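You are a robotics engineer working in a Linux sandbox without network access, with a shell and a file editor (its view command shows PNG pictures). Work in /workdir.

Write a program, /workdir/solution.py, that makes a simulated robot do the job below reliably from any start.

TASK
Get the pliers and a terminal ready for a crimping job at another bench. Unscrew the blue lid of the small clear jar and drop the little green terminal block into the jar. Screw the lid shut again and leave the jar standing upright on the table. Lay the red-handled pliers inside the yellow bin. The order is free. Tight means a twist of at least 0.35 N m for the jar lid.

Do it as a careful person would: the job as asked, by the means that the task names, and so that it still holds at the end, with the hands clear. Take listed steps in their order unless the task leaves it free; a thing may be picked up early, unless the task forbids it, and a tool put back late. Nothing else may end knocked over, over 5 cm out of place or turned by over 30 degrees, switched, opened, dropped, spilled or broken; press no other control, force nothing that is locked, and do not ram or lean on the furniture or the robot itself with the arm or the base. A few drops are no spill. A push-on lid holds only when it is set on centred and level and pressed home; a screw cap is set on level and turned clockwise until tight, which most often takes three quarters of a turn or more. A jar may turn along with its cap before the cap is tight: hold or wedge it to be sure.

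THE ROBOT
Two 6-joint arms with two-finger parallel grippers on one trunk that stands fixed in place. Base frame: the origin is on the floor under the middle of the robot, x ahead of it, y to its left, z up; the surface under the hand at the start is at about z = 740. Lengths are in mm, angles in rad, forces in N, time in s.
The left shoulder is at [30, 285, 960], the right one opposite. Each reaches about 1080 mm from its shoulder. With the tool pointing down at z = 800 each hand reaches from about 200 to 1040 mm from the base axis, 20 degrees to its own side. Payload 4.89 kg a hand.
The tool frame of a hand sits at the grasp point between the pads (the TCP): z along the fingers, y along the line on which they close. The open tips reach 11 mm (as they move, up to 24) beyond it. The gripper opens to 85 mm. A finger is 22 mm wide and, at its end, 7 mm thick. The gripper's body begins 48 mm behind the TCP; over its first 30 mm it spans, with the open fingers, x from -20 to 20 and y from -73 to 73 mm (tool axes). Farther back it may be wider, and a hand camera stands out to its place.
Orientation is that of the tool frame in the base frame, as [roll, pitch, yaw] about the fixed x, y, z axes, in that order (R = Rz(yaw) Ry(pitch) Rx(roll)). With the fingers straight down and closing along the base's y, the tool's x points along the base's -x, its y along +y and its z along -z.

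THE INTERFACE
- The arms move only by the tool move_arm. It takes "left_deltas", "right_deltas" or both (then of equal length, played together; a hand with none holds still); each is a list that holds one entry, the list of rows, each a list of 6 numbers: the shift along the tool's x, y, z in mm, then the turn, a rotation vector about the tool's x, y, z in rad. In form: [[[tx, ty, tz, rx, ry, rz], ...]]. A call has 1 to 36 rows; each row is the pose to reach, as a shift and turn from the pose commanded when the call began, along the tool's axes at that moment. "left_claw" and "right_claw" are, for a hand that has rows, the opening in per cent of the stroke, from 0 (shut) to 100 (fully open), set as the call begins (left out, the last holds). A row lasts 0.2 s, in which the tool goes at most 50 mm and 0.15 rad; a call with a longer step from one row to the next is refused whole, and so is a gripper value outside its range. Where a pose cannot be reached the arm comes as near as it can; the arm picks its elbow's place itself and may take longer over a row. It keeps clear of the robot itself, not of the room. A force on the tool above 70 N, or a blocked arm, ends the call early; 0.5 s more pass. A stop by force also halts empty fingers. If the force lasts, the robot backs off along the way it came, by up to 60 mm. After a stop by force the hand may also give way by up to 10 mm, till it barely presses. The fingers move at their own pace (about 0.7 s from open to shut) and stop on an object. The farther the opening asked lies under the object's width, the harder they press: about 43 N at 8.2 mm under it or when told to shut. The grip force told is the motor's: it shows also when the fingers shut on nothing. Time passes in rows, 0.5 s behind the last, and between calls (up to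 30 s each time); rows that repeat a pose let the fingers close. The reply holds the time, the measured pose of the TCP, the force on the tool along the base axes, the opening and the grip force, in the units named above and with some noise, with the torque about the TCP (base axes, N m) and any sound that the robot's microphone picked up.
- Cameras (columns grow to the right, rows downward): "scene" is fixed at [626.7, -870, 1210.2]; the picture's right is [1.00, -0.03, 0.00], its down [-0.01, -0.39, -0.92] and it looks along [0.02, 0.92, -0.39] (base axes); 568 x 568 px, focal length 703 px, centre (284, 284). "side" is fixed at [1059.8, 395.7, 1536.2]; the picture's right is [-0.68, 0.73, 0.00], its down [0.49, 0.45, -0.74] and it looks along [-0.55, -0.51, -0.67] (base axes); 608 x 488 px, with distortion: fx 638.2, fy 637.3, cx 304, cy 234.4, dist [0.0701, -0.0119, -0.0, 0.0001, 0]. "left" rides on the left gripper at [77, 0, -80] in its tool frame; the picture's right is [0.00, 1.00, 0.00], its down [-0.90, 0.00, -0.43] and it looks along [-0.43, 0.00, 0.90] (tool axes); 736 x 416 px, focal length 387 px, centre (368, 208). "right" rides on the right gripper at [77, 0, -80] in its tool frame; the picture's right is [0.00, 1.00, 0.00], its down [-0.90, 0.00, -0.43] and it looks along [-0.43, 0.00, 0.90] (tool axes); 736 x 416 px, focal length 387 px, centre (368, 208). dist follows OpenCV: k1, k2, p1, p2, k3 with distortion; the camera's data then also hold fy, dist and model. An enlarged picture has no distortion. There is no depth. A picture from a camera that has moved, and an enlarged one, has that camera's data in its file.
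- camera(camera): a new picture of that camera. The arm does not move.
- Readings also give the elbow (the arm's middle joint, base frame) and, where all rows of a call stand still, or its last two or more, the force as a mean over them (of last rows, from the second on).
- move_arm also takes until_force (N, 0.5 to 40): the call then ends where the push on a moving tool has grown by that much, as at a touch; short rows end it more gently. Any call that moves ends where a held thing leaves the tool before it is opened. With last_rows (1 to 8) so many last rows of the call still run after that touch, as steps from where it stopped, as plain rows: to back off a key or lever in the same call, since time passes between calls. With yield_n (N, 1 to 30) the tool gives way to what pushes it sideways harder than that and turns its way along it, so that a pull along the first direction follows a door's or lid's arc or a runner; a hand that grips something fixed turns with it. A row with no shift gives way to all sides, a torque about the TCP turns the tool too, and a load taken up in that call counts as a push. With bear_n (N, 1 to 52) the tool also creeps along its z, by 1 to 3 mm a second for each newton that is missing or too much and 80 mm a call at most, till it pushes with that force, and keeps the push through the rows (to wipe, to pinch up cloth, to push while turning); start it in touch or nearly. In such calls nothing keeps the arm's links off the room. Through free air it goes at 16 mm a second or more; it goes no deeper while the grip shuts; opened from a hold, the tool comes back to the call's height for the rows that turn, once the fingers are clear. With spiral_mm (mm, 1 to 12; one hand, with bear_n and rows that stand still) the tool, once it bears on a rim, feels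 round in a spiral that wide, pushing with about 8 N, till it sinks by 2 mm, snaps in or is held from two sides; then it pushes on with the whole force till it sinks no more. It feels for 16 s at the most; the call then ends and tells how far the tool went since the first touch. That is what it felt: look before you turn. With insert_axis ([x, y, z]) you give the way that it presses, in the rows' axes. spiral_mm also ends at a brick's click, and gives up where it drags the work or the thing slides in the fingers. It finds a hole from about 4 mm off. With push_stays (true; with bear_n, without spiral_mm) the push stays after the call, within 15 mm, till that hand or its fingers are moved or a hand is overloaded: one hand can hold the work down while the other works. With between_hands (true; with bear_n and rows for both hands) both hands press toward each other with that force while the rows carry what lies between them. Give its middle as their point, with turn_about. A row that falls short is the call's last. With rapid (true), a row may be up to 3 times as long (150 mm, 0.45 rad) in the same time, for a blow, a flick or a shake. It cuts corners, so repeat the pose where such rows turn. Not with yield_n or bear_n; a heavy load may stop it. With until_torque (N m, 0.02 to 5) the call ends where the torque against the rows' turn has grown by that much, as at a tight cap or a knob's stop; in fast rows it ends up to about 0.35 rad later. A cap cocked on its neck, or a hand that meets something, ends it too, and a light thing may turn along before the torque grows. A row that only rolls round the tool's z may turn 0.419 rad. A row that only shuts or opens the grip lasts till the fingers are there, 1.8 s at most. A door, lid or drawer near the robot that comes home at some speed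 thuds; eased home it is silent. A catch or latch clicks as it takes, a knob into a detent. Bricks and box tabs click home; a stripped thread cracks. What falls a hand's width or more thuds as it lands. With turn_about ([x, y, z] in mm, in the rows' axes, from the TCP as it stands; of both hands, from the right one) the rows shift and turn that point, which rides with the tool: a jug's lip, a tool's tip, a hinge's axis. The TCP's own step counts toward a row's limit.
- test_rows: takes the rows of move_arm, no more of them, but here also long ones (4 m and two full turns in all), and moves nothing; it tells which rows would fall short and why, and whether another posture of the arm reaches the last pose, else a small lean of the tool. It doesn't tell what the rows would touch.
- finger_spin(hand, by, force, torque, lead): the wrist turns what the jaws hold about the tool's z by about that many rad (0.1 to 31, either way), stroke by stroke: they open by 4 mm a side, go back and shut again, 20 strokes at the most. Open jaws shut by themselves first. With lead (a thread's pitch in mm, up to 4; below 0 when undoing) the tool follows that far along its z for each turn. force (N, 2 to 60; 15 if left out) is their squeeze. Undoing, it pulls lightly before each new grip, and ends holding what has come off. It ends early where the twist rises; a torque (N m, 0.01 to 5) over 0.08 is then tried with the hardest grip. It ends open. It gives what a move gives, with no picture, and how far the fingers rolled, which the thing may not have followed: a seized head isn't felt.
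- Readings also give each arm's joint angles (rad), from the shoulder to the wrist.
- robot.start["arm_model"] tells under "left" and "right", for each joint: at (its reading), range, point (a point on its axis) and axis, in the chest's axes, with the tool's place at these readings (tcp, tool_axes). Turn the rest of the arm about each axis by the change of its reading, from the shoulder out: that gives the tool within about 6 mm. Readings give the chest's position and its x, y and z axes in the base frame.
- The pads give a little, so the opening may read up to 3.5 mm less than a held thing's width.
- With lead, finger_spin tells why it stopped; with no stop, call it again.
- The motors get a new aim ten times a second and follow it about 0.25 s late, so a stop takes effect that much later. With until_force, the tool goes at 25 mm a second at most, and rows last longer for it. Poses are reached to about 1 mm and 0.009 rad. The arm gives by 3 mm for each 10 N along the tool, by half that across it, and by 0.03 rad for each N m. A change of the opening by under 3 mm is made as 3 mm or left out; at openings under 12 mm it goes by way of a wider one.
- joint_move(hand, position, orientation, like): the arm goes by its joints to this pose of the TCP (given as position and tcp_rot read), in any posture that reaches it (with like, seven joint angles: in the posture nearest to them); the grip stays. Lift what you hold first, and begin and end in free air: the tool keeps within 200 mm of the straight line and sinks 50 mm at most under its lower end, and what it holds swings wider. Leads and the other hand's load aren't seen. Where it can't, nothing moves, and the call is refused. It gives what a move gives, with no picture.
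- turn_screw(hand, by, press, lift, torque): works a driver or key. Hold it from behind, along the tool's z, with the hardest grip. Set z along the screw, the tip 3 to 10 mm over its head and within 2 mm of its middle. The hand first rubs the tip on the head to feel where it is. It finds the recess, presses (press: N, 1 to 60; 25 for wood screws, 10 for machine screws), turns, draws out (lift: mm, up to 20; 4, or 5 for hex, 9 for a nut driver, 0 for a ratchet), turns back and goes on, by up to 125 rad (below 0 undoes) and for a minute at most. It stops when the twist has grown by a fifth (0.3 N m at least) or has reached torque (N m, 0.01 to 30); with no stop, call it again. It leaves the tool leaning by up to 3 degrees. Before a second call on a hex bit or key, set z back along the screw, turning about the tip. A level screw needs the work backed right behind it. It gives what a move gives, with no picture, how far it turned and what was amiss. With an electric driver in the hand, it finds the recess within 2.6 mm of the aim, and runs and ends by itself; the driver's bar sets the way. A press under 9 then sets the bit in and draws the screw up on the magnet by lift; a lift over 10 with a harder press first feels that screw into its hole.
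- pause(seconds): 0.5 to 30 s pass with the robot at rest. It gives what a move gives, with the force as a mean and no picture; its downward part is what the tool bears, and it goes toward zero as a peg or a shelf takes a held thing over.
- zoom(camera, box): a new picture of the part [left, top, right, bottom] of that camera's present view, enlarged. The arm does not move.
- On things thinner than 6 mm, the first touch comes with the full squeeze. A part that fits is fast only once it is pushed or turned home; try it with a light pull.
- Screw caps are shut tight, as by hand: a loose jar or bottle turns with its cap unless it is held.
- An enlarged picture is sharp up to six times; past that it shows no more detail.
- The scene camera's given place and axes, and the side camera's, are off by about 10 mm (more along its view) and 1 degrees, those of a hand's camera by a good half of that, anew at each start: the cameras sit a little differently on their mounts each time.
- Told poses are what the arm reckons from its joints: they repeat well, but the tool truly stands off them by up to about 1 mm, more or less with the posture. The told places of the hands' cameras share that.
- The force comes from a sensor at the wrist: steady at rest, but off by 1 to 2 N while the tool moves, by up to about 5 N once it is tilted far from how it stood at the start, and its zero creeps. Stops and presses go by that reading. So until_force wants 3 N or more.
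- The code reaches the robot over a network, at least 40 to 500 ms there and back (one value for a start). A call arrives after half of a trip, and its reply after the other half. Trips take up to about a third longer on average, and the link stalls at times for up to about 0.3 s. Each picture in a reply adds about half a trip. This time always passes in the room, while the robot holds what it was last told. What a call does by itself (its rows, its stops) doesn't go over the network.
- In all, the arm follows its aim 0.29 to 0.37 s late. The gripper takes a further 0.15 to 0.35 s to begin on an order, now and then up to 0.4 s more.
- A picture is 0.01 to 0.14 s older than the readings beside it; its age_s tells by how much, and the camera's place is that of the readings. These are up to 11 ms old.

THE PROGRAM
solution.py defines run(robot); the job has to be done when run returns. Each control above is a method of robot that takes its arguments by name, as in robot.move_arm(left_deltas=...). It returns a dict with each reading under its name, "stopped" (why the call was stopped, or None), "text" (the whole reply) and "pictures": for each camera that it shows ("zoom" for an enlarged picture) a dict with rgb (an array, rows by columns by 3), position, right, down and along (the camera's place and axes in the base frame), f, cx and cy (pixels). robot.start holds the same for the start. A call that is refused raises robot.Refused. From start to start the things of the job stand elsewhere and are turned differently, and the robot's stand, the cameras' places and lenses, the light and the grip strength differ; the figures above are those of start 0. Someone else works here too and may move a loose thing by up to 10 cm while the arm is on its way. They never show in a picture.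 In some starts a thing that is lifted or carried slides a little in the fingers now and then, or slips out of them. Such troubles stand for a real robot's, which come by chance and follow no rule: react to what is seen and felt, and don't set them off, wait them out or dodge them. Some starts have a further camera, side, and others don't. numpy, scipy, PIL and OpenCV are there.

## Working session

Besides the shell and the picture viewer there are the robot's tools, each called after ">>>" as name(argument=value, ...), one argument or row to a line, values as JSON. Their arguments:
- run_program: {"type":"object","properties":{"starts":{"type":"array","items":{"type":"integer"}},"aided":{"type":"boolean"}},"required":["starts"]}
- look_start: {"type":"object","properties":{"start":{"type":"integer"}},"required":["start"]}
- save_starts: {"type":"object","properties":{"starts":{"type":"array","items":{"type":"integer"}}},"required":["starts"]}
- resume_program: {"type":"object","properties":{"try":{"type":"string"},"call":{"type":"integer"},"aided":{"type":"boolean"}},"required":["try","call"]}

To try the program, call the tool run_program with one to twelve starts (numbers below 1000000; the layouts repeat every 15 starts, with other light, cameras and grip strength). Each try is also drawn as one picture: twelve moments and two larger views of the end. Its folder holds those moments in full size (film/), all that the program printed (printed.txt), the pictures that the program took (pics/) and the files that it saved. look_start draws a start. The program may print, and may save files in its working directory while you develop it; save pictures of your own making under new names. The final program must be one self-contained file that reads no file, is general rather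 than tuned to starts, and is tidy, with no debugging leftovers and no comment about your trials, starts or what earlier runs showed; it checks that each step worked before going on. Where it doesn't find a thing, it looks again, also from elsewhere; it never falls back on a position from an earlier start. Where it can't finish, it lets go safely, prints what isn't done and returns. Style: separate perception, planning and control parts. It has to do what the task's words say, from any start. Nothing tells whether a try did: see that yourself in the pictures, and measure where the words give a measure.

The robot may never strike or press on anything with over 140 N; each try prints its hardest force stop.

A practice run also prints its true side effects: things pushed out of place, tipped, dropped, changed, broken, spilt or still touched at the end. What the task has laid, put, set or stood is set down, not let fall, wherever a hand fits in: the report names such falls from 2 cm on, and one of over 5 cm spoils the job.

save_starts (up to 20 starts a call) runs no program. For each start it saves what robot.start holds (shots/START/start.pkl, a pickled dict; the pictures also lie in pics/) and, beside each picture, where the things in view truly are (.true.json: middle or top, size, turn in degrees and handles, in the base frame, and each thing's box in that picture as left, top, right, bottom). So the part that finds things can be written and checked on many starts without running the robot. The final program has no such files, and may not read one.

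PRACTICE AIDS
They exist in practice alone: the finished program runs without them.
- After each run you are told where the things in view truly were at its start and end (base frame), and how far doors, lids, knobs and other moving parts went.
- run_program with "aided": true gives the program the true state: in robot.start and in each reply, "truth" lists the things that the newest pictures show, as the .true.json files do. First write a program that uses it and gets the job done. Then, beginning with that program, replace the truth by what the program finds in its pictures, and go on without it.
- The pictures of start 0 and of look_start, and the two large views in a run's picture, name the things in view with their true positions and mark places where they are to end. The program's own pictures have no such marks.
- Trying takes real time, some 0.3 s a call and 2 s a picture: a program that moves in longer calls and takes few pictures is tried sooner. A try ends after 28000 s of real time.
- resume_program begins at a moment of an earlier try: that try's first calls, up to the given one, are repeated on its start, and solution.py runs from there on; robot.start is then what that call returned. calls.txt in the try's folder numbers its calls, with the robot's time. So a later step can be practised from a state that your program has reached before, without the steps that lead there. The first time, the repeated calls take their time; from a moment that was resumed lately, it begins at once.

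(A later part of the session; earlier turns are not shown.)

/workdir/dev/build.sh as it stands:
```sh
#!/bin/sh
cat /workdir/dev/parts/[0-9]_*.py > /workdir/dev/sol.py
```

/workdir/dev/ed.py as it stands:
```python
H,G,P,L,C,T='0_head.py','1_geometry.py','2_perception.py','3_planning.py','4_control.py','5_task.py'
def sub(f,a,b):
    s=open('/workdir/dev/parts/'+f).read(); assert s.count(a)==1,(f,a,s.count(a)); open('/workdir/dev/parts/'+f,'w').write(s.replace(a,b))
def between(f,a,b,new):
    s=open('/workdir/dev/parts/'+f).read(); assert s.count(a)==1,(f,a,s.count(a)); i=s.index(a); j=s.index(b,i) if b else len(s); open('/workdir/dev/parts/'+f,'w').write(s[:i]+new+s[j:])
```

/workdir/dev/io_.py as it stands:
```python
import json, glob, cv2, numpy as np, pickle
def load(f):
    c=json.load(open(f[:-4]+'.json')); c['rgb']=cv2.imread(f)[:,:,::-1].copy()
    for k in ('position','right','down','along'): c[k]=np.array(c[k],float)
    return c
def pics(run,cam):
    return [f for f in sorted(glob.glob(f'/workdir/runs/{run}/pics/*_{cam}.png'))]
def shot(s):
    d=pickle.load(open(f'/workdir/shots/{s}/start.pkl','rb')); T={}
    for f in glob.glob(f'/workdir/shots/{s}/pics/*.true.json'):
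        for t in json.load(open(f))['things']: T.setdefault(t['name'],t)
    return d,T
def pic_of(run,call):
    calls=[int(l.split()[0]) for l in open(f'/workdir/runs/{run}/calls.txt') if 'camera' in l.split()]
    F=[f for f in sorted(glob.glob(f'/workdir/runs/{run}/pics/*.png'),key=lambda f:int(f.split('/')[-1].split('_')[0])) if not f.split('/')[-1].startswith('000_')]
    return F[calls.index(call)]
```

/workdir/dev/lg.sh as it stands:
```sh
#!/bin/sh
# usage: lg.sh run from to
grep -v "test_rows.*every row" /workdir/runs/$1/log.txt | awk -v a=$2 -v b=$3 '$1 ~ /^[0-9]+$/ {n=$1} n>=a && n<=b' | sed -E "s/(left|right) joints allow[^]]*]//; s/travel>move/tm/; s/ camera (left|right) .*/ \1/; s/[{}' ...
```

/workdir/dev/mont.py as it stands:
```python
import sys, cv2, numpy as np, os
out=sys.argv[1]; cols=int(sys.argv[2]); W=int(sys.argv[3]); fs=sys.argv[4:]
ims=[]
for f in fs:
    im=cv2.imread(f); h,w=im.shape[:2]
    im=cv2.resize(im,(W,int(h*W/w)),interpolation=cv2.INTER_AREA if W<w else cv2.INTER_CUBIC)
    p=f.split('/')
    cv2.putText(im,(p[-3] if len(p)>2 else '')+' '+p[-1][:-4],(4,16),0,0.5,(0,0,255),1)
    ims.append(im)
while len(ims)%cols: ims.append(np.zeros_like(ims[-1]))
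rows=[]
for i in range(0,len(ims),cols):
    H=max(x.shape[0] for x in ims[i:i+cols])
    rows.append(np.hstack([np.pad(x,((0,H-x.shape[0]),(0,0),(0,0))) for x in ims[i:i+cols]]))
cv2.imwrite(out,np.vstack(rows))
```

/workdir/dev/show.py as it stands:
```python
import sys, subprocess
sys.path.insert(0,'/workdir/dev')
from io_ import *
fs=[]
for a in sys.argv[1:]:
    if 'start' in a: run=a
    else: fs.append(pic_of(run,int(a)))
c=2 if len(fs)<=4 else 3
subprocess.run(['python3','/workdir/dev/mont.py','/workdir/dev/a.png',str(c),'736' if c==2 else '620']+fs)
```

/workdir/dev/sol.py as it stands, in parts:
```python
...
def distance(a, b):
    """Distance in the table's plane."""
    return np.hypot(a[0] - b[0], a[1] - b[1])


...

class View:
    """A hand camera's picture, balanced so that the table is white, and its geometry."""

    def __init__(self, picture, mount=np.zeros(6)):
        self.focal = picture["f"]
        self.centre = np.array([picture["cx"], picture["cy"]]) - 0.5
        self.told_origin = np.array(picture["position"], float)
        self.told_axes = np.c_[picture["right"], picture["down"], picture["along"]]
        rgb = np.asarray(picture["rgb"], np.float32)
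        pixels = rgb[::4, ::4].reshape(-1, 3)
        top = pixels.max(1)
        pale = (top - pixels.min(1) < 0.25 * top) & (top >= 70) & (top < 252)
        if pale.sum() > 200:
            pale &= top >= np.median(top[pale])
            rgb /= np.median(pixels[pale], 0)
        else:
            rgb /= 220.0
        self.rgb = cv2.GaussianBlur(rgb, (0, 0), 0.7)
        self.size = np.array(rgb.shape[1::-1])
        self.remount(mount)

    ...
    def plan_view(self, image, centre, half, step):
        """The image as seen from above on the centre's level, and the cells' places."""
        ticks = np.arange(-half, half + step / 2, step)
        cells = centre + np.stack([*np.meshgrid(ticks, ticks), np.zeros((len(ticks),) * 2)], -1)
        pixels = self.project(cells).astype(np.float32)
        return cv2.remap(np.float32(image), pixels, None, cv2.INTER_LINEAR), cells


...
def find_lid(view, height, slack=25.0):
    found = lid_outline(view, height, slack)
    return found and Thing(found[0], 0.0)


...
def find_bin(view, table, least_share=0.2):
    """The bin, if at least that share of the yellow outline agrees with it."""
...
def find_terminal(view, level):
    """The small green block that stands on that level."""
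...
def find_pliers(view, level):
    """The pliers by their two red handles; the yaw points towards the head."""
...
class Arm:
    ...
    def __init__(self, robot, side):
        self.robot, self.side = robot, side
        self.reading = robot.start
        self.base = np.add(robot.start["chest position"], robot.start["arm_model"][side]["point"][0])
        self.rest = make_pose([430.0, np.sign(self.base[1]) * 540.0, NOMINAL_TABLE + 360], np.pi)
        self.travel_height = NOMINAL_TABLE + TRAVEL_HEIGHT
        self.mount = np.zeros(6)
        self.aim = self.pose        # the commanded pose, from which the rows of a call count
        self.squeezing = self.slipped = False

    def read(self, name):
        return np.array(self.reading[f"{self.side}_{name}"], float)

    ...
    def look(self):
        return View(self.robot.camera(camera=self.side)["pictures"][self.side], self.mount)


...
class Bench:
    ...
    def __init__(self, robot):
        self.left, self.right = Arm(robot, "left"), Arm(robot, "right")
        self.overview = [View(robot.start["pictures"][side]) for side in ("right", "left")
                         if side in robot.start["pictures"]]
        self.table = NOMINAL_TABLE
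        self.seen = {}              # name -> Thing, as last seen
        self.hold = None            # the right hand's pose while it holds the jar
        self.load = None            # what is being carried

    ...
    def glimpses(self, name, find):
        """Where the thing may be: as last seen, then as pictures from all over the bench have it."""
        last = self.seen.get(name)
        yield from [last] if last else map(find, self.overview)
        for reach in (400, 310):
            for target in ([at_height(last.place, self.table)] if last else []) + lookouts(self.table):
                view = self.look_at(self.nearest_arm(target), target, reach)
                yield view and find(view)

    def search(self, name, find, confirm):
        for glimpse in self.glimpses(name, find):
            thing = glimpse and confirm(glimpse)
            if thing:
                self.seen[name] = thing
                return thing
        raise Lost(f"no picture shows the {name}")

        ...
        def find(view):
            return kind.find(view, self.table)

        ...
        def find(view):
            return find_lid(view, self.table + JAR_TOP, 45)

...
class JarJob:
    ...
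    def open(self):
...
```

>>> save_starts(
  starts=[1020,1021,1022,1023,1024,1025,1026,1027,1028,1029,1030,1031,1032,1033,1034,1035,1036,1037,1038,1039],
)

```text
shots/1020: start.pkl, pics/000_scene.true.json, pics/000_right.true.json, pics/000_left.true.json, pics/000_side.true.json
shots/1021: start.pkl, pics/000_scene.true.json, pics/000_right.true.json, pics/000_left.true.json, pics/000_side.true.json
shots/1022: start.pkl, pics/000_scene.true.json, pics/000_right.true.json, pics/000_left.true.json, pics/000_side.true.json
shots/1023: start.pkl, pics/000_scene.true.json, pics/000_right.true.json, pics/000_left.true.json, pics/000_side.true.json
shots/1024: start.pkl, pics/000_scene.true.json, pics/000_right.true.json, pics/000_left.true.json, pics/000_side.true.json
shots/1025: start.pkl, pics/000_scene.true.json, pics/000_right.true.json, pics/000_left.true.json, pics/000_side.true.json
shots/1026: start.pkl, pics/000_scene.true.json, pics/000_right.true.json, pics/000_left.true.json, pics/000_side.true.json
shots/1027: start.pkl, pics/000_scene.true.json, pics/000_right.true.json, pics/000_left.true.json, pics/000_side.true.json
shots/1028: start.pkl, pics/000_scene.true.json, pics/000_right.true.json, pics/000_left.true.json, pics/000_side.true.json
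shots/1029: start.pkl, pics/000_scene.true.json, pics/000_right.true.json, pics/000_left.true.json, pics/000_side.true.json
shots/1030: start.pkl, pics/000_scene.true.json, pics/000_right.true.json, pics/000_left.true.json, pics/000_side.true.json
shots/1031: start.pkl, pics/000_scene.true.json, pics/000_right.true.json, pics/000_left.true.json, pics/000_side.true.json
shots/1032: start.pkl, pics/000_scene.true.json, pics/000_right.true.json, pics/000_left.true.json, pics/000_side.true.json
shots/1033: start.pkl, pics/000_scene.true.json, pics/000_right.true.json, pics/000_left.true.json, pics/000_side.true.json
shots/1034: start.pkl, pics/000_scene.true.json, pics/000_right.true.json, pics/000_left.true.json, pics/000_side.true.json
shots/1035: start.pkl, pics/000_scene.true.json, pics/000_right.true.json, pics/000_left.true.json, pics/000_side.true.json
shots/1036: start.pkl, pics/000_scene.true.json, pics/000_right.true.json, pics/000_left.true.json, pics/000_side.true.json
shots/1037: start.pkl, pics/000_scene.true.json, pics/000_right.true.json, pics/000_left.true.json, pics/000_side.true.json
shots/1038: start.pkl, pics/000_scene.true.json, pics/000_right.true.json, pics/000_left.true.json, pics/000_side.true.json
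shots/1039: start.pkl, pics/000_scene.true.json, pics/000_right.true.json, pics/000_left.true.json, pics/000_side.true.json
```

>>> save_starts(
  starts=[1040,1041,1042,1043,1044,1045,1046,1047,1048,1049,1050,1051,1052,1053,1054,1055,1056,1057,1058,1059],
)

```text
shots/1040: start.pkl, pics/000_scene.true.json, pics/000_right.true.json, pics/000_left.true.json, pics/000_side.true.json
shots/1041: start.pkl, pics/000_scene.true.json, pics/000_right.true.json, pics/000_left.true.json, pics/000_side.true.json
shots/1042: start.pkl, pics/000_scene.true.json, pics/000_right.true.json, pics/000_left.true.json, pics/000_side.true.json
shots/1043: start.pkl, pics/000_scene.true.json, pics/000_right.true.json, pics/000_left.true.json, pics/000_side.true.json
shots/1044: start.pkl, pics/000_scene.true.json, pics/000_right.true.json, pics/000_left.true.json, pics/000_side.true.json
shots/1045: start.pkl, pics/000_scene.true.json, pics/000_right.true.json, pics/000_left.true.json, pics/000_side.true.json
shots/1046: start.pkl, pics/000_scene.true.json, pics/000_right.true.json, pics/000_left.true.json, pics/000_side.true.json
shots/1047: start.pkl, pics/000_scene.true.json, pics/000_right.true.json, pics/000_left.true.json, pics/000_side.true.json
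shots/1048: start.pkl, pics/000_scene.true.json, pics/000_right.true.json, pics/000_left.true.json, pics/000_side.true.json
shots/1049: start.pkl, pics/000_scene.true.json, pics/000_right.true.json, pics/000_left.true.json, pics/000_side.true.json
shots/1050: start.pkl, pics/000_scene.true.json, pics/000_right.true.json, pics/000_left.true.json, pics/000_side.true.json
shots/1051: start.pkl, pics/000_scene.true.json, pics/000_right.true.json, pics/000_left.true.json, pics/000_side.true.json
shots/1052: start.pkl, pics/000_scene.true.json, pics/000_right.true.json, pics/000_left.true.json, pics/000_side.true.json
shots/1053: start.pkl, pics/000_scene.true.json, pics/000_right.true.json, pics/000_left.true.json, pics/000_side.true.json
shots/1054: start.pkl, pics/000_scene.true.json, pics/000_right.true.json, pics/000_left.true.json, pics/000_side.true.json
shots/1055: start.pkl, pics/000_scene.true.json, pics/000_right.true.json, pics/000_left.true.json, pics/000_side.true.json
shots/1056: start.pkl, pics/000_scene.true.json, pics/000_right.true.json, pics/000_left.true.json, pics/000_side.true.json
shots/1057: start.pkl, pics/000_scene.true.json, pics/000_right.true.json, pics/000_left.true.json, pics/000_side.true.json
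shots/1058: start.pkl, pics/000_scene.true.json, pics/000_right.true.json, pics/000_left.true.json, pics/000_side.true.json
shots/1059: start.pkl, pics/000_scene.true.json, pics/000_right.true.json, pics/000_left.true.json, pics/000_side.true.json
```

```bash
cd /workdir; dev/lg.sh 012_start29 58 100 210 | grep -v "fall short"
```

```text
59 calibrate_camera>travel>command left t=78.4 [554.4,46.8,1031.3] h=-179.9 l=20.0 F=[0.5,-0.2,-0.6] T=[0.01,0.07,0.0] gap=85.1 
60 calibrate_camera>look left
 = calibrate (([ 0.97,-0.85, 1.41,-5.19,10.65,11.09]),([599.79, 50.05,812.72]),(0.22))
 = find_bin None
 = find_bin ([464.56,505.8 ,739.72]),yaw=(3.72),spread=0.0)
62 look_at>travel>command left left_claw: 100.0 t=82.8 [491.7,463.1,1000.2] h=123.1 l=21.9 F=[-0.1,-1.1,-0.1] T=[0.14,0.0,-0.04] gap=85.1 
63 view_bin>look_at>look left
 = find_bin ([470.63,515.63,739.72]),yaw=(0.56),spread=0.0)
 = find_pliers ([ 651.87,-336.85, 739.72]),yaw=(-2.95),spread=(0.53))
64 park>travel>command left t=88.7 [430.6,539.9,1100.6] h=179.8 l=0.0 F=[0.1,-0.6,-0.2] T=[0.06,0.0,-0.02] gap=85.1 
66 look_at>travel>command right right_claw: 100.0 t=91.8 [704.8,-328.6,935.8] h=-171.9 l=22.0 F=[-0.8,0.2,0.3] T=[-0.02,-0.13,0.02] gap=85.1 
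67 confirm>look_at>look right
 = find_pliers ([ 650.14,-336. , 739.72]),yaw=(-2.96),spread=(0.23))
69 park>travel>command right t=98.5 [430.1,-540.5,1101.0] h=-180.0 l=0.3 F=[0.0,-0.2,-0.2] T=[0.09,0.03,-0.03] gap=85.1 
72 look_at>travel>command right right_claw: 100.0 t=102.5 [512.8,-21.7,1035.9] h=-138.7 l=22.1 F=[-1.1,0.4,0.1] T=[-0.02,-0.16,0.03] gap=85.1 
73 choose_spot>look_at>look right
76 hover>travel>command right right_claw: 75.56 t=106.5 [646.3,-337.0,891.9] h=-170.1 l=0.1 F=[0.0,-0.1,0.2] T=[0.03,0.01,0.0] gap=64.2 
77 hover>lower>command right force: 6 t=110.7 [646.9,-336.9,817.5] h=-170.1 l=0.1 F=[-0.4,-0.3,0.2] T=[0.06,-0.04,0.02] gap=64.2 
78 pick>hover>look right
 = find_pliers ([ 652.52,-335.25, 739.72]),yaw=(-2.97),spread=(0.35))
80 pick>hover>command right t=114.5 [648.2,-335.5,816.3] h=-170.1 l=0.1 F=[-0.6,-0.2,0.0] T=[0.03,-0.08,0.02] gap=64.2 
81 pick>lower>command right force: 4.0 t=117.8 [648.6,-335.4,764.3] h=-170.1 l=0.1 F=[-0.2,-0.3,0.5] T=[0.04,0.01,0.0] gap=64.2 stopped in row 9 (right hand): the force on the tool changed by as much as was ask
 >>> Trouble: the fingers met something on their way down to the pliers.
82 clear_hands>rise>command right t=120.4 [648.4,-335.6,931.5] h=-170.1 l=0.1 F=[-0.2,-0.3,-0.8] T=[0.08,-0.02,-0.03] gap=64.2 
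83 park>travel>command right t=123.2 [429.9,-539.9,1099.9] h=-179.9 l=0.1 F=[-0.1,0.1,-0.1] T=[-0.02,0.03,0.0] gap=64.2 
85 look_at>travel>command left left_claw: 100.0 t=126.6 [497.5,471.8,1000.2] h=122.1 l=22.1 F=[-0.5,-0.8,0.2] T=[0.07,-0.06,-0.05] gap=85.1 
86 view_bin>look_at>look left
 = find_bin ([470.27,515.76,739.72]),yaw=(3.70),spread=0.0)
87 park>travel>command left t=130.2 [430.8,540.4,1100.8] h=179.9 l=0.2 F=[0.5,-0.3,-0.1] T=[0.03,0.06,-0.02] gap=85.1 
89 look_at>travel>command right right_claw: 100.0 t=133.4 [705.3,-327.2,936.1] h=-171.7 l=22.0 F=[-0.7,0.3,0.6] T=[-0.02,-0.14,0.01] gap=85.1 
90 confirm>look_at>look right
 = find_pliers ([ 650.05,-336.13, 739.72]),yaw=(-2.96),spread=(0.16))
92 park>travel>command right t=139.1 [430.1,-540.0,1100.2] h=-179.9 l=0.1 F=[0.0,0.2,-0.5] T=[0.01,0.02,0.01] gap=85.1 
95 look_at>travel>command right right_claw: 100.0 t=143.1 [512.7,-22.0,1036.0] h=-138.6 l=22.2 F=[-1.3,0.7,0.0] T=[-0.07,-0.18,0.06] gap=85.1 
96 choose_spot>look_at>look right
99 hover>travel>command right right_claw: 75.49 t=146.9 [646.4,-337.2,891.9] h=-169.9 l=0.1 F=[0.0,-0.1,0.2] T=[0.05,0.02,0.01] gap=64.2 
100 hover>lower>command right force: 6 t=151.1 [646.2,-336.8,817.5] h=-169.9 l=0.1 F=[-0.5,0.0,0.0] T=[0.03,-0.06,0.0] gap=64.2 
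```

```bash
cd /workdir; grep "stopped in row 9" runs/012_start29/log.txt | cut -c1-330 | head -3; python3 dev/show.py 012_start29 67 78; cd dev; cat > t_cast.py <<'E'
from io_ import *
import os
R=[]
for s in sorted(map(int,os.listdir('../shots'))):
    d,T=shot(s)
    for h in ('right','left'):
        a=d['pictures'][h]['rgb'].astype(float); p=a[::4,::4].reshape(-1,3)
        m=np.median(p,0); g=cv2.GaussianBlur(a,(0,0),2)
        R.append((s,h,m,(m.max()-m.min())/m.max(),(p.max(1)>=252).mean(),np.median(abs(a-g))))
for key,name in ((lambda r:-r[3],'sat'),(lambda r:r[2].max(),'dark'),(lambda r:-r[4],'clip'),(lambda r:-r[5],'noise'),(lambda r:r[2][0]/r[2][2],'blue'),(lambda r:-r[2][1]**2/r[2][0]/r[2][2],'green')):
    print(name); [print('  ',r[0],r[1],r[2],'%.2f %.2f %.1f'%r[3:]) for r in sorted(R,key=key)[:4]]
E
python3 t_cast.py
```

```text
81 pick>lower>command  right {'until_force': 4.0} t=117.8 [648.6, -335.4, 764.3] h=-170.1 l=0.1 F=[-0.2, -0.3, 0.5] T=[0.04, 0.01, 0.0] gap=64.2 stopped in row 9 (right hand): the force on the tool changed by as much as was asked; the commanded pose now lies on the row's line, as far along as the tool got
104 pick>lower>command  right {'until_force': 4.0} t=158.3 [649.0, -335.5, 764.3] h=-169.9 l=0.0 F=[-0.6, -0.1, 1.2] T=[0.03, -0.06, 0.01] gap=64.2 stopped in row 9 (right hand): the force on the tool changed by as much as was asked; the commanded pose now lies on the row's line, as far along as the tool got
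150 pick>lower>command  right {'until_force': 4.0} t=242.6 [649.1, -335.7, 764.5] h=-170.0 l=0.0 F=[0.1, -0.5, 0.5] T=[0.07, 0.0, 0.01] gap=64.2 stopped in row 9 (right hand): the force on the tool changed by as much as was asked; the commanded pose now lies on the row's line, as far along as the tool got
sat
   16 left [169. 144. 127.] 0.25 0.00 0.8
   1001 left [184. 157. 139.] 0.24 0.00 1.2
   1000 left [214. 190. 171.] 0.20 0.04 0.8
   1019 left [195.  168.5 157. ] 0.19 0.00 1.0
dark
   1022 left [144. 141. 145.] 0.03 0.00 1.2
   1038 right [151. 146. 145.] 0.04 0.00 0.9
   1021 left [152. 135. 124.] 0.18 0.00 0.8
   19 left [156. 155. 155.] 0.01 0.00 1.3
clip
   1050 right [254. 254. 253.] 0.00 0.66 0.8
   1036 left [254. 235. 223.] 0.12 0.57 0.8
   1013 right [251. 235. 230.] 0.08 0.50 1.4
   1045 left [230. 207. 201.] 0.13 0.36 0.9
noise
   1037 left [211. 200. 197.] 0.07 0.03 2.1
   1048 left [188. 181. 181.] 0.04 0.00 2.1
   1017 left [198. 187. 181.] 0.09 0.00 2.1
   1053 right [210. 201. 201.] 0.04 0.00 2.1
blue
   1002 right [163. 167. 181.] 0.10 0.00 1.1
   1031 right [189. 196. 208.] 0.09 0.05 1.1
   2 right [178. 182. 195.] 0.09 0.00 0.8
   1044 right [193. 197. 211.] 0.09 0.01 1.5
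green
   1016 left [216. 212. 203.] 0.06 0.01 1.2
   1016 right [232. 225. 213.] 0.08 0.07 1.6
   1040 right [200. 193. 183.] 0.09 0.00 0.8
   1047 left [189. 175. 160.] 0.15 0.00 1.6
```

View /workdir/dev/a.png

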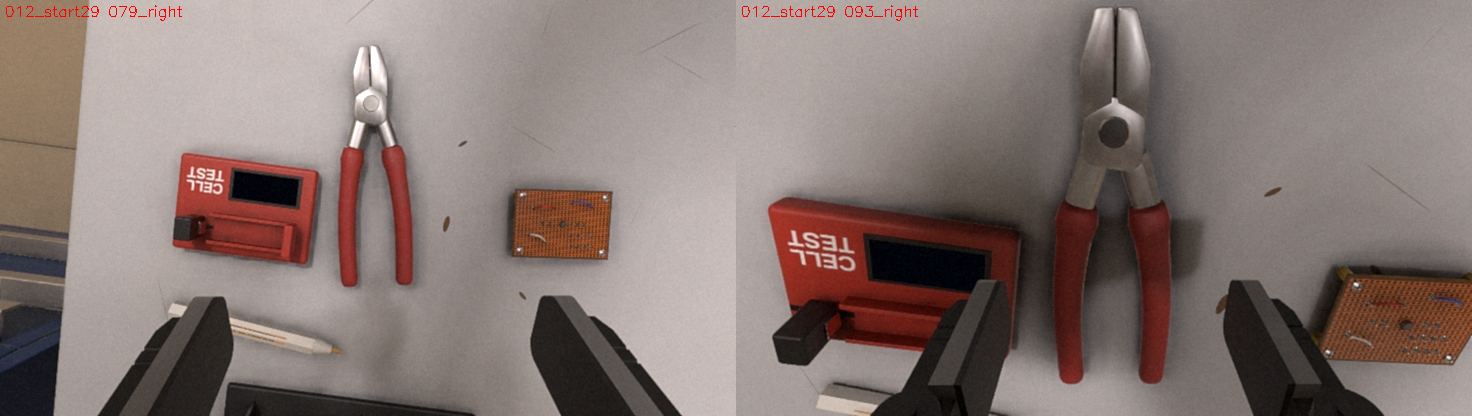

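```bash
cd /workdir/dev; python3 mont.py b.png 3 490 ../shots/1050/pics/000_right.png ../shots/1036/pics/000_left.png ../shots/1013/pics/000_right.png ../shots/1022/pics/000_left.png ../shots/1001/pics/000_left.png ../shots/1037/pics/000_left.png; cat > t_chroma.py <<'E'
from io_ import *
np.set_printoptions(precision=2,suppress=True,linewidth=200)
for run,h in (('012_start25','left'),('012_start29','right'),('012_start34','left')):
    print(run,h)
    for f in pics(run,h)[:28:2]:
        p=cv2.imread(f)[::4,::4,::-1].reshape(-1,3).astype(float); m=np.median(p,0)
        print('  ',f[-13:],m,m/m[1],np.percentile(p.mean(1),[50,90]), '%.2f'%(p.max(1)>=252).mean())
E
python3 t_chroma.py
```

```text
012_start25 left
   /000_left.png [222. 170. 148.] [1.31 1.   0.87] [178.   206.33] 0.07
   /042_left.png [209. 163. 144.] [1.28 1.   0.88] [171.33 209.67] 0.10
   /056_left.png [228. 165. 133.] [1.38 1.   0.81] [167.33 208.  ] 0.10
   /080_left.png [204. 159. 142.] [1.28 1.   0.89] [167.33 194.  ] 0.00
   /106_left.png [241. 189. 166.] [1.28 1.   0.88] [198.33 213.33] 0.22
   /119_left.png [225. 162. 122.] [1.39 1.   0.75] [158.67 202.33] 0.03
   /137_left.png [209. 163. 145.] [1.28 1.   0.89] [171.67 199.33] 0.00
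   /159_left.png [242. 190. 168.] [1.27 1.   0.88] [200.   214.33] 0.27
   /165_left.png [203. 158. 140.] [1.28 1.   0.89] [166.   203.33] 0.01
   /178_left.png [231. 167. 135.] [1.38 1.   0.81] [168.67 209.67] 0.15
   /199_left.png [232. 181. 162.] [1.28 1.   0.9 ] [190.33 217.  ] 0.32
   /223_left.png [251. 199. 175.] [1.26 1.   0.88] [208.67 220.  ] 0.50
   /235_left.png [234. 168. 127.] [1.39 1.   0.76] [164. 211.] 0.21
   /259_left.png [247. 193. 162.] [1.28 1.   0.84] [196.67 216.67] 0.39
012_start29 right
   000_right.png [184. 173. 170.] [1.06 1.   0.98] [175.67 202.  ] 0.00
   008_right.png [188. 176. 173.] [1.07 1.   0.98] [178.67 209.67] 0.00
   015_right.png [161. 140. 144.] [1.15 1.   1.03] [141.   197.33] 0.00
   022_right.png [178. 167. 167.] [1.07 1.   1.  ] [169.67 202.33] 0.00
   030_right.png [175. 165. 162.] [1.06 1.   0.98] [167.33 198.33] 0.00
   079_right.png [159. 148. 144.] [1.07 1.   0.97] [149.67 189.  ] 0.00
   093_right.png [129. 118. 114.] [1.09 1.   0.97] [119.67 163.  ] 0.00
   115_right.png [160. 150. 147.] [1.07 1.   0.98] [152.33 184.33] 0.00
   135_right.png [154. 143. 139.] [1.08 1.   0.97] [145.   183.33] 0.00
   148_right.png [130. 119. 115.] [1.09 1.   0.97] [120.33 163.67] 0.00
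   168_right.png [157. 147. 144.] [1.07 1.   0.98] [149.33 181.  ] 0.00
   188_right.png [151. 140. 136.] [1.08 1.   0.97] [141.67 179.  ] 0.00
   200_right.png [126. 115. 111.] [1.1  1.   0.97] [116.67 159.  ] 0.00
   220_right.png [166. 156. 153.] [1.06 1.   0.98] [158.   190.67] 0.00
012_start34 left
   /000_left.png [171. 152. 142.] [1.12 1.   0.93] [153.67 192.  ] 0.00
   /040_left.png [150. 134. 125.] [1.12 1.   0.93] [134.   168.67] 0.00
   /048_left.png [159. 147. 141.] [1.08 1.   0.96] [149.   171.67] 0.00
   /055_left.png [134. 106.  81.] [1.26 1.   0.76] [ 99.33 158.33] 0.00
   /063_left.png [167. 154. 147.] [1.08 1.   0.95] [155.67 175.33] 0.00
   /070_left.png [169.  140.   94.5] [1.21 1.   0.68] [135.33 189.33] 0.00
   /186_left.png [122. 100.  76.] [1.22 1.   0.76] [ 99.   153.67] 0.00
   /193_left.png [114. 102. 103.] [1.12 1.   1.01] [104.33 166.  ] 0.00
   /225_left.png [132. 109.  89.] [1.21 1.   0.82] [109.33 161.  ] 0.00
   /245_left.png [126. 114. 111.] [1.11 1.   0.97] [115.33 162.67] 0.00
   /253_left.png [130. 118. 110.] [1.1  1.   0.93] [119.33 146.33] 0.00
   /289_left.png [108.  97.  96.] [1.11 1.   0.99] [ 98.67 154.67] 0.00
```

View /workdir/dev/b.png

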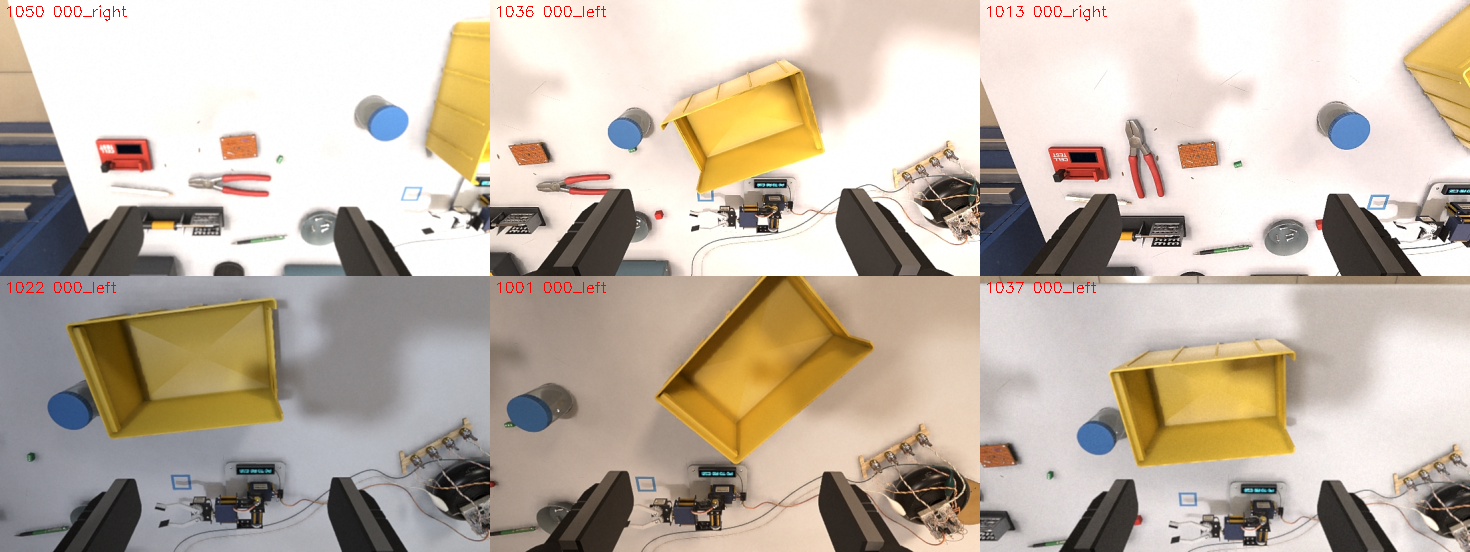

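```bash
cd /workdir/dev; python3 - <<'E'
from ed import *
between(P,"class View:","        self.focal = picture",'''def tint_of(picture):
    """A camera's colour cast, from a picture that shows mostly table."""
    pixels = np.asarray(picture["rgb"], np.float32).reshape(-1, 3)
    tint = np.median(pixels[pixels.max(1) >= np.percentile(pixels.max(1), 25)], 0)
    return tint / tint.max()


class View:
    """A hand camera's picture, balanced so that the table is white, and its geometry."""

    def __init__(self, picture, tint, mount=np.zeros(6)):
''')
between(P,"        top = pixels.max(1)\n        pale","        self.rgb = cv2.Gauss",'''        top, untinted = pixels.max(1), pixels / tint
        pale = (untinted.min(1) > 0.78 * untinted.max(1)) & (top >= 70) & (top < 252)
        if pale.sum() > 200:
            pale &= top >= np.median(top[pale])
            rgb /= np.median(pixels[pale], 0)
        else:
            rgb /= 220.0 * tint
''')
sub(C,"        self.mount = np.zeros(6)\n","""        self.tint, self.mount = tint_of(robot.start["pictures"][side]), np.zeros(6)
        self.first_view = View(robot.start["pictures"][side], self.tint)
""")
sub(C,'["pictures"][self.side], self.mount)','["pictures"][self.side], self.tint, self.mount)')
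sub(T,'''        self.overview = [View(robot.start["pictures"][side]) for side in ("right", "left")
                         if side in robot.start["pictures"]]
''','')
sub(T,"else map(find, self.overview)","else (find(arm.first_view) for arm in (self.right, self.left))")
E
./build.sh; cat >> io_.py <<'E'
def view_of(run,call):
    import sol,re
    f=pic_of(run,call); h=f[:-4].split('_')[-1]
    m=np.zeros(6); L=[l for l in open(f'/workdir/runs/{run}/log.txt') if '= calibrate' in l]
    if len(L)>=2: m=np.array(eval(re.search(r'\[[^]]*\]',L[0 if h=='right' else -1]).group(0)))
    return sol.View(load(f),sol.tint_of(load(f'/workdir/runs/{run}/pics/000_{h}.png')),m)
E
cat > t_all.py <<'E'
from io_ import *; from sol import *
import os,sys
bad=0
for s in sorted(map(int,os.listdir('../shots')))[int(sys.argv[1])::2]:
    d,T=shot(s)
    for h in ('right','left'):
        p=d['pictures'][h]; v=View(p,tint_of(p)); seen={t['name']:t for t in json.load(open(f'../shots/{s}/pics/000_{h}.true.json'))['things']}
        for name,f in (('jar lid',lambda:find_lid(v,813,45)),('parts bin',lambda:find_bin(v,740)),('terminal block',lambda:find_terminal(v,740)),('pliers',lambda:find_pliers(v,740))):
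            if name=='pliers' and h=='left': continue
            r=f(); t=T.get(name)
            if r is None:
                if name in seen:
                    b=seen[name].get('box') or seen[name].get('picture_box')
                    if b[0]>6 and b[2]<730 and b[1]>6 and b[3]<275: print(s,h,name,'missed',b,flush=True)
            elif t is None or distance(r.place,t['centre'])>45: print(s,h,name,'WRONG',r.place.round(),t and t['centre'],flush=True)
E
(python3 t_all.py 0 > o0.txt & python3 t_all.py 1 > o1.txt; wait); cat o0.txt o1.txt
```

```text
2 left terminal block WRONG [ 973. -199.  740.] [776.0, -152.0, 745.0]
4 left terminal block WRONG [ 981. -163.  740.] [802.0, -74.0, 745.0]
6 right jar lid WRONG [702.   7. 810.] None
6 left jar lid WRONG [699.  -8. 817.] None
7 right jar lid WRONG [598. -52. 809.] NoneTraceback (most recent call last):
  File "/workdir/dev/t_all.py", line 14, in <module>
    if b[0]>6 and b[2]<730 and b[1]>6 and b[3]<275: print(s,h,name,'missed',b,flush=True)
       ~^^^
TypeError: 'NoneType' object is not subscriptable
Traceback (most recent call last):
  File "/workdir/dev/t_all.py", line 14, in <module>
    if b[0]>6 and b[2]<730 and b[1]>6 and b[3]<275: print(s,h,name,'missed',b,flush=True)
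       ~^^^
TypeError: 'NoneType' object is not subscriptable
```

```bash
cd /workdir/dev; head -c 700 ../shots/1001/pics/000_left.true.json; echo; python3 - <<'E'
import json
print(json.load(open('/workdir/shots/1001/pics/000_left.true.json'))['things'][0].keys())
E
```

```text
{"time_s": 0.0, "things": [{"name": "parts jar", "centre": [650.0, -50.0, 775.0], "size": [60.0, 60.0, 70.0], "yaw": -90.0, "tilt": 0, "foot_top_z": [740.0, 810.0], "box": [49, 161, 125, 223]}, {"name": "terminal block", "centre": [701.0, -148.0, 745.0], "size": [15.0, 8.0, 10.0], "yaw": -87.0, "tilt": 0, "foot_top_z": [740.0, 750.0], "box": [21, 219, 39, 229]}, {"name": "pliers", "centre": [807.0, -316.0, 748.0], "size": [173.0, 40.0, 16.0], "yaw": -94.0, "tilt": 1, "foot_top_z": [738.0, 757.0], "handles": [[818.0, -276.0, 747.0]]}, {"name": "parts bin", "centre": [569.0, 300.0, 802.0], "size": [150.0, 235.0, 125.0], "yaw": -134.0, "tilt": 0, "foot_top_z": [740.0, 865.0], "handles": [[487.0
dict_keys(['name', 'centre', 'size', 'yaw', 'tilt', 'foot_top_z', 'box'])
```

```bash
cd /workdir/dev; sed -i "s/if b\[0\]>6/if b and b[0]>6/; s/t=T.get(name)/t=T.get(name.replace('jar lid','parts jar'))/; s/if name in seen:/name=name.replace('jar lid','parts jar')\n                if name in seen:/" t_all.py; (python3 t_all.py 0 > o0.txt & python3 t_all.py 1 > o1.txt; wait); cat o0.txt o1.txt
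```

```text
2 left terminal block WRONG [ 973. -199.  740.] [776.0, -152.0, 745.0]
4 left terminal block WRONG [ 981. -163.  740.] [802.0, -74.0, 745.0]
1004 left terminal block WRONG [770. 806. 740.] [771.0, -15.0, 745.0]
1006 right parts bin WRONG [657. 177. 740.] [634.0, 219.0, 802.0]
1034 left terminal block WRONG [ 914. -155.  740.] [771.0, -15.0, 745.0]
1050 left terminal block WRONG [ 979. -199.  740.] [755.0, -163.0, 745.0]
1001 right parts bin WRONG [615. 307. 740.] [569.0, 300.0, 802.0]
1011 right parts bin WRONG [697. 131. 740.] [667.0, 190.0, 802.0]
1013 right parts bin WRONG [519. 226. 740.] [577.0, 226.0, 802.0]
1053 left terminal block WRONG [763. 802. 740.] [695.0, 3.0, 745.0]
```

```bash
cd /workdir/dev; cat > t_room.py <<'E'
from io_ import *; from sol import *
import re
def hovers(run):
    L=open(f'../runs/{run}/log.txt').read().split('\n')
    for a,b in zip(L,L[1:]):
        if 'hover>look' in a and 'Thing' in b: yield int(a.split()[0]),b.split()[1]
def clutter(view,centre,half=70):
    plan, cells = view.plan_view(cv2.medianBlur(view.rgb, 5), centre, half, 1.0)
    top = plan.max(-1) + 1e-3
    shade = cv2.GaussianBlur(np.log(top + 0.1), (0, 0), 1.0)
    g=np.hypot(*np.gradient(shade)); sat=(top-plan.min(-1))/top
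    return plan,(g>0.045),(sat>0.3),(top<0.2)
out=[]
for run in ('012_start29','012_start20','012_start34','012_start9','012_start27'):
    seen=set()
    for c,fn in hovers(run):
        if fn in seen or fn=='find_lid': continue
        seen.add(fn); v=view_of(run,c); t=globals()[fn](v,740)
        plan,a,b,d=clutter(v,t.place); im=np.uint8(np.clip(plan*200,0,255))[:,:,::-1].copy()
        m=np.uint8(np.dstack([a,d,b]))*255
        out.append(cv2.resize(np.vstack([im,m]),None,fx=2,fy=2,interpolation=cv2.INTER_NEAREST))
cv2.imwrite('a.png',np.vstack([np.hstack(out[:5]),np.hstack(out[5:10])]))
E
python3 t_room.py
```

```text
(no output)
```

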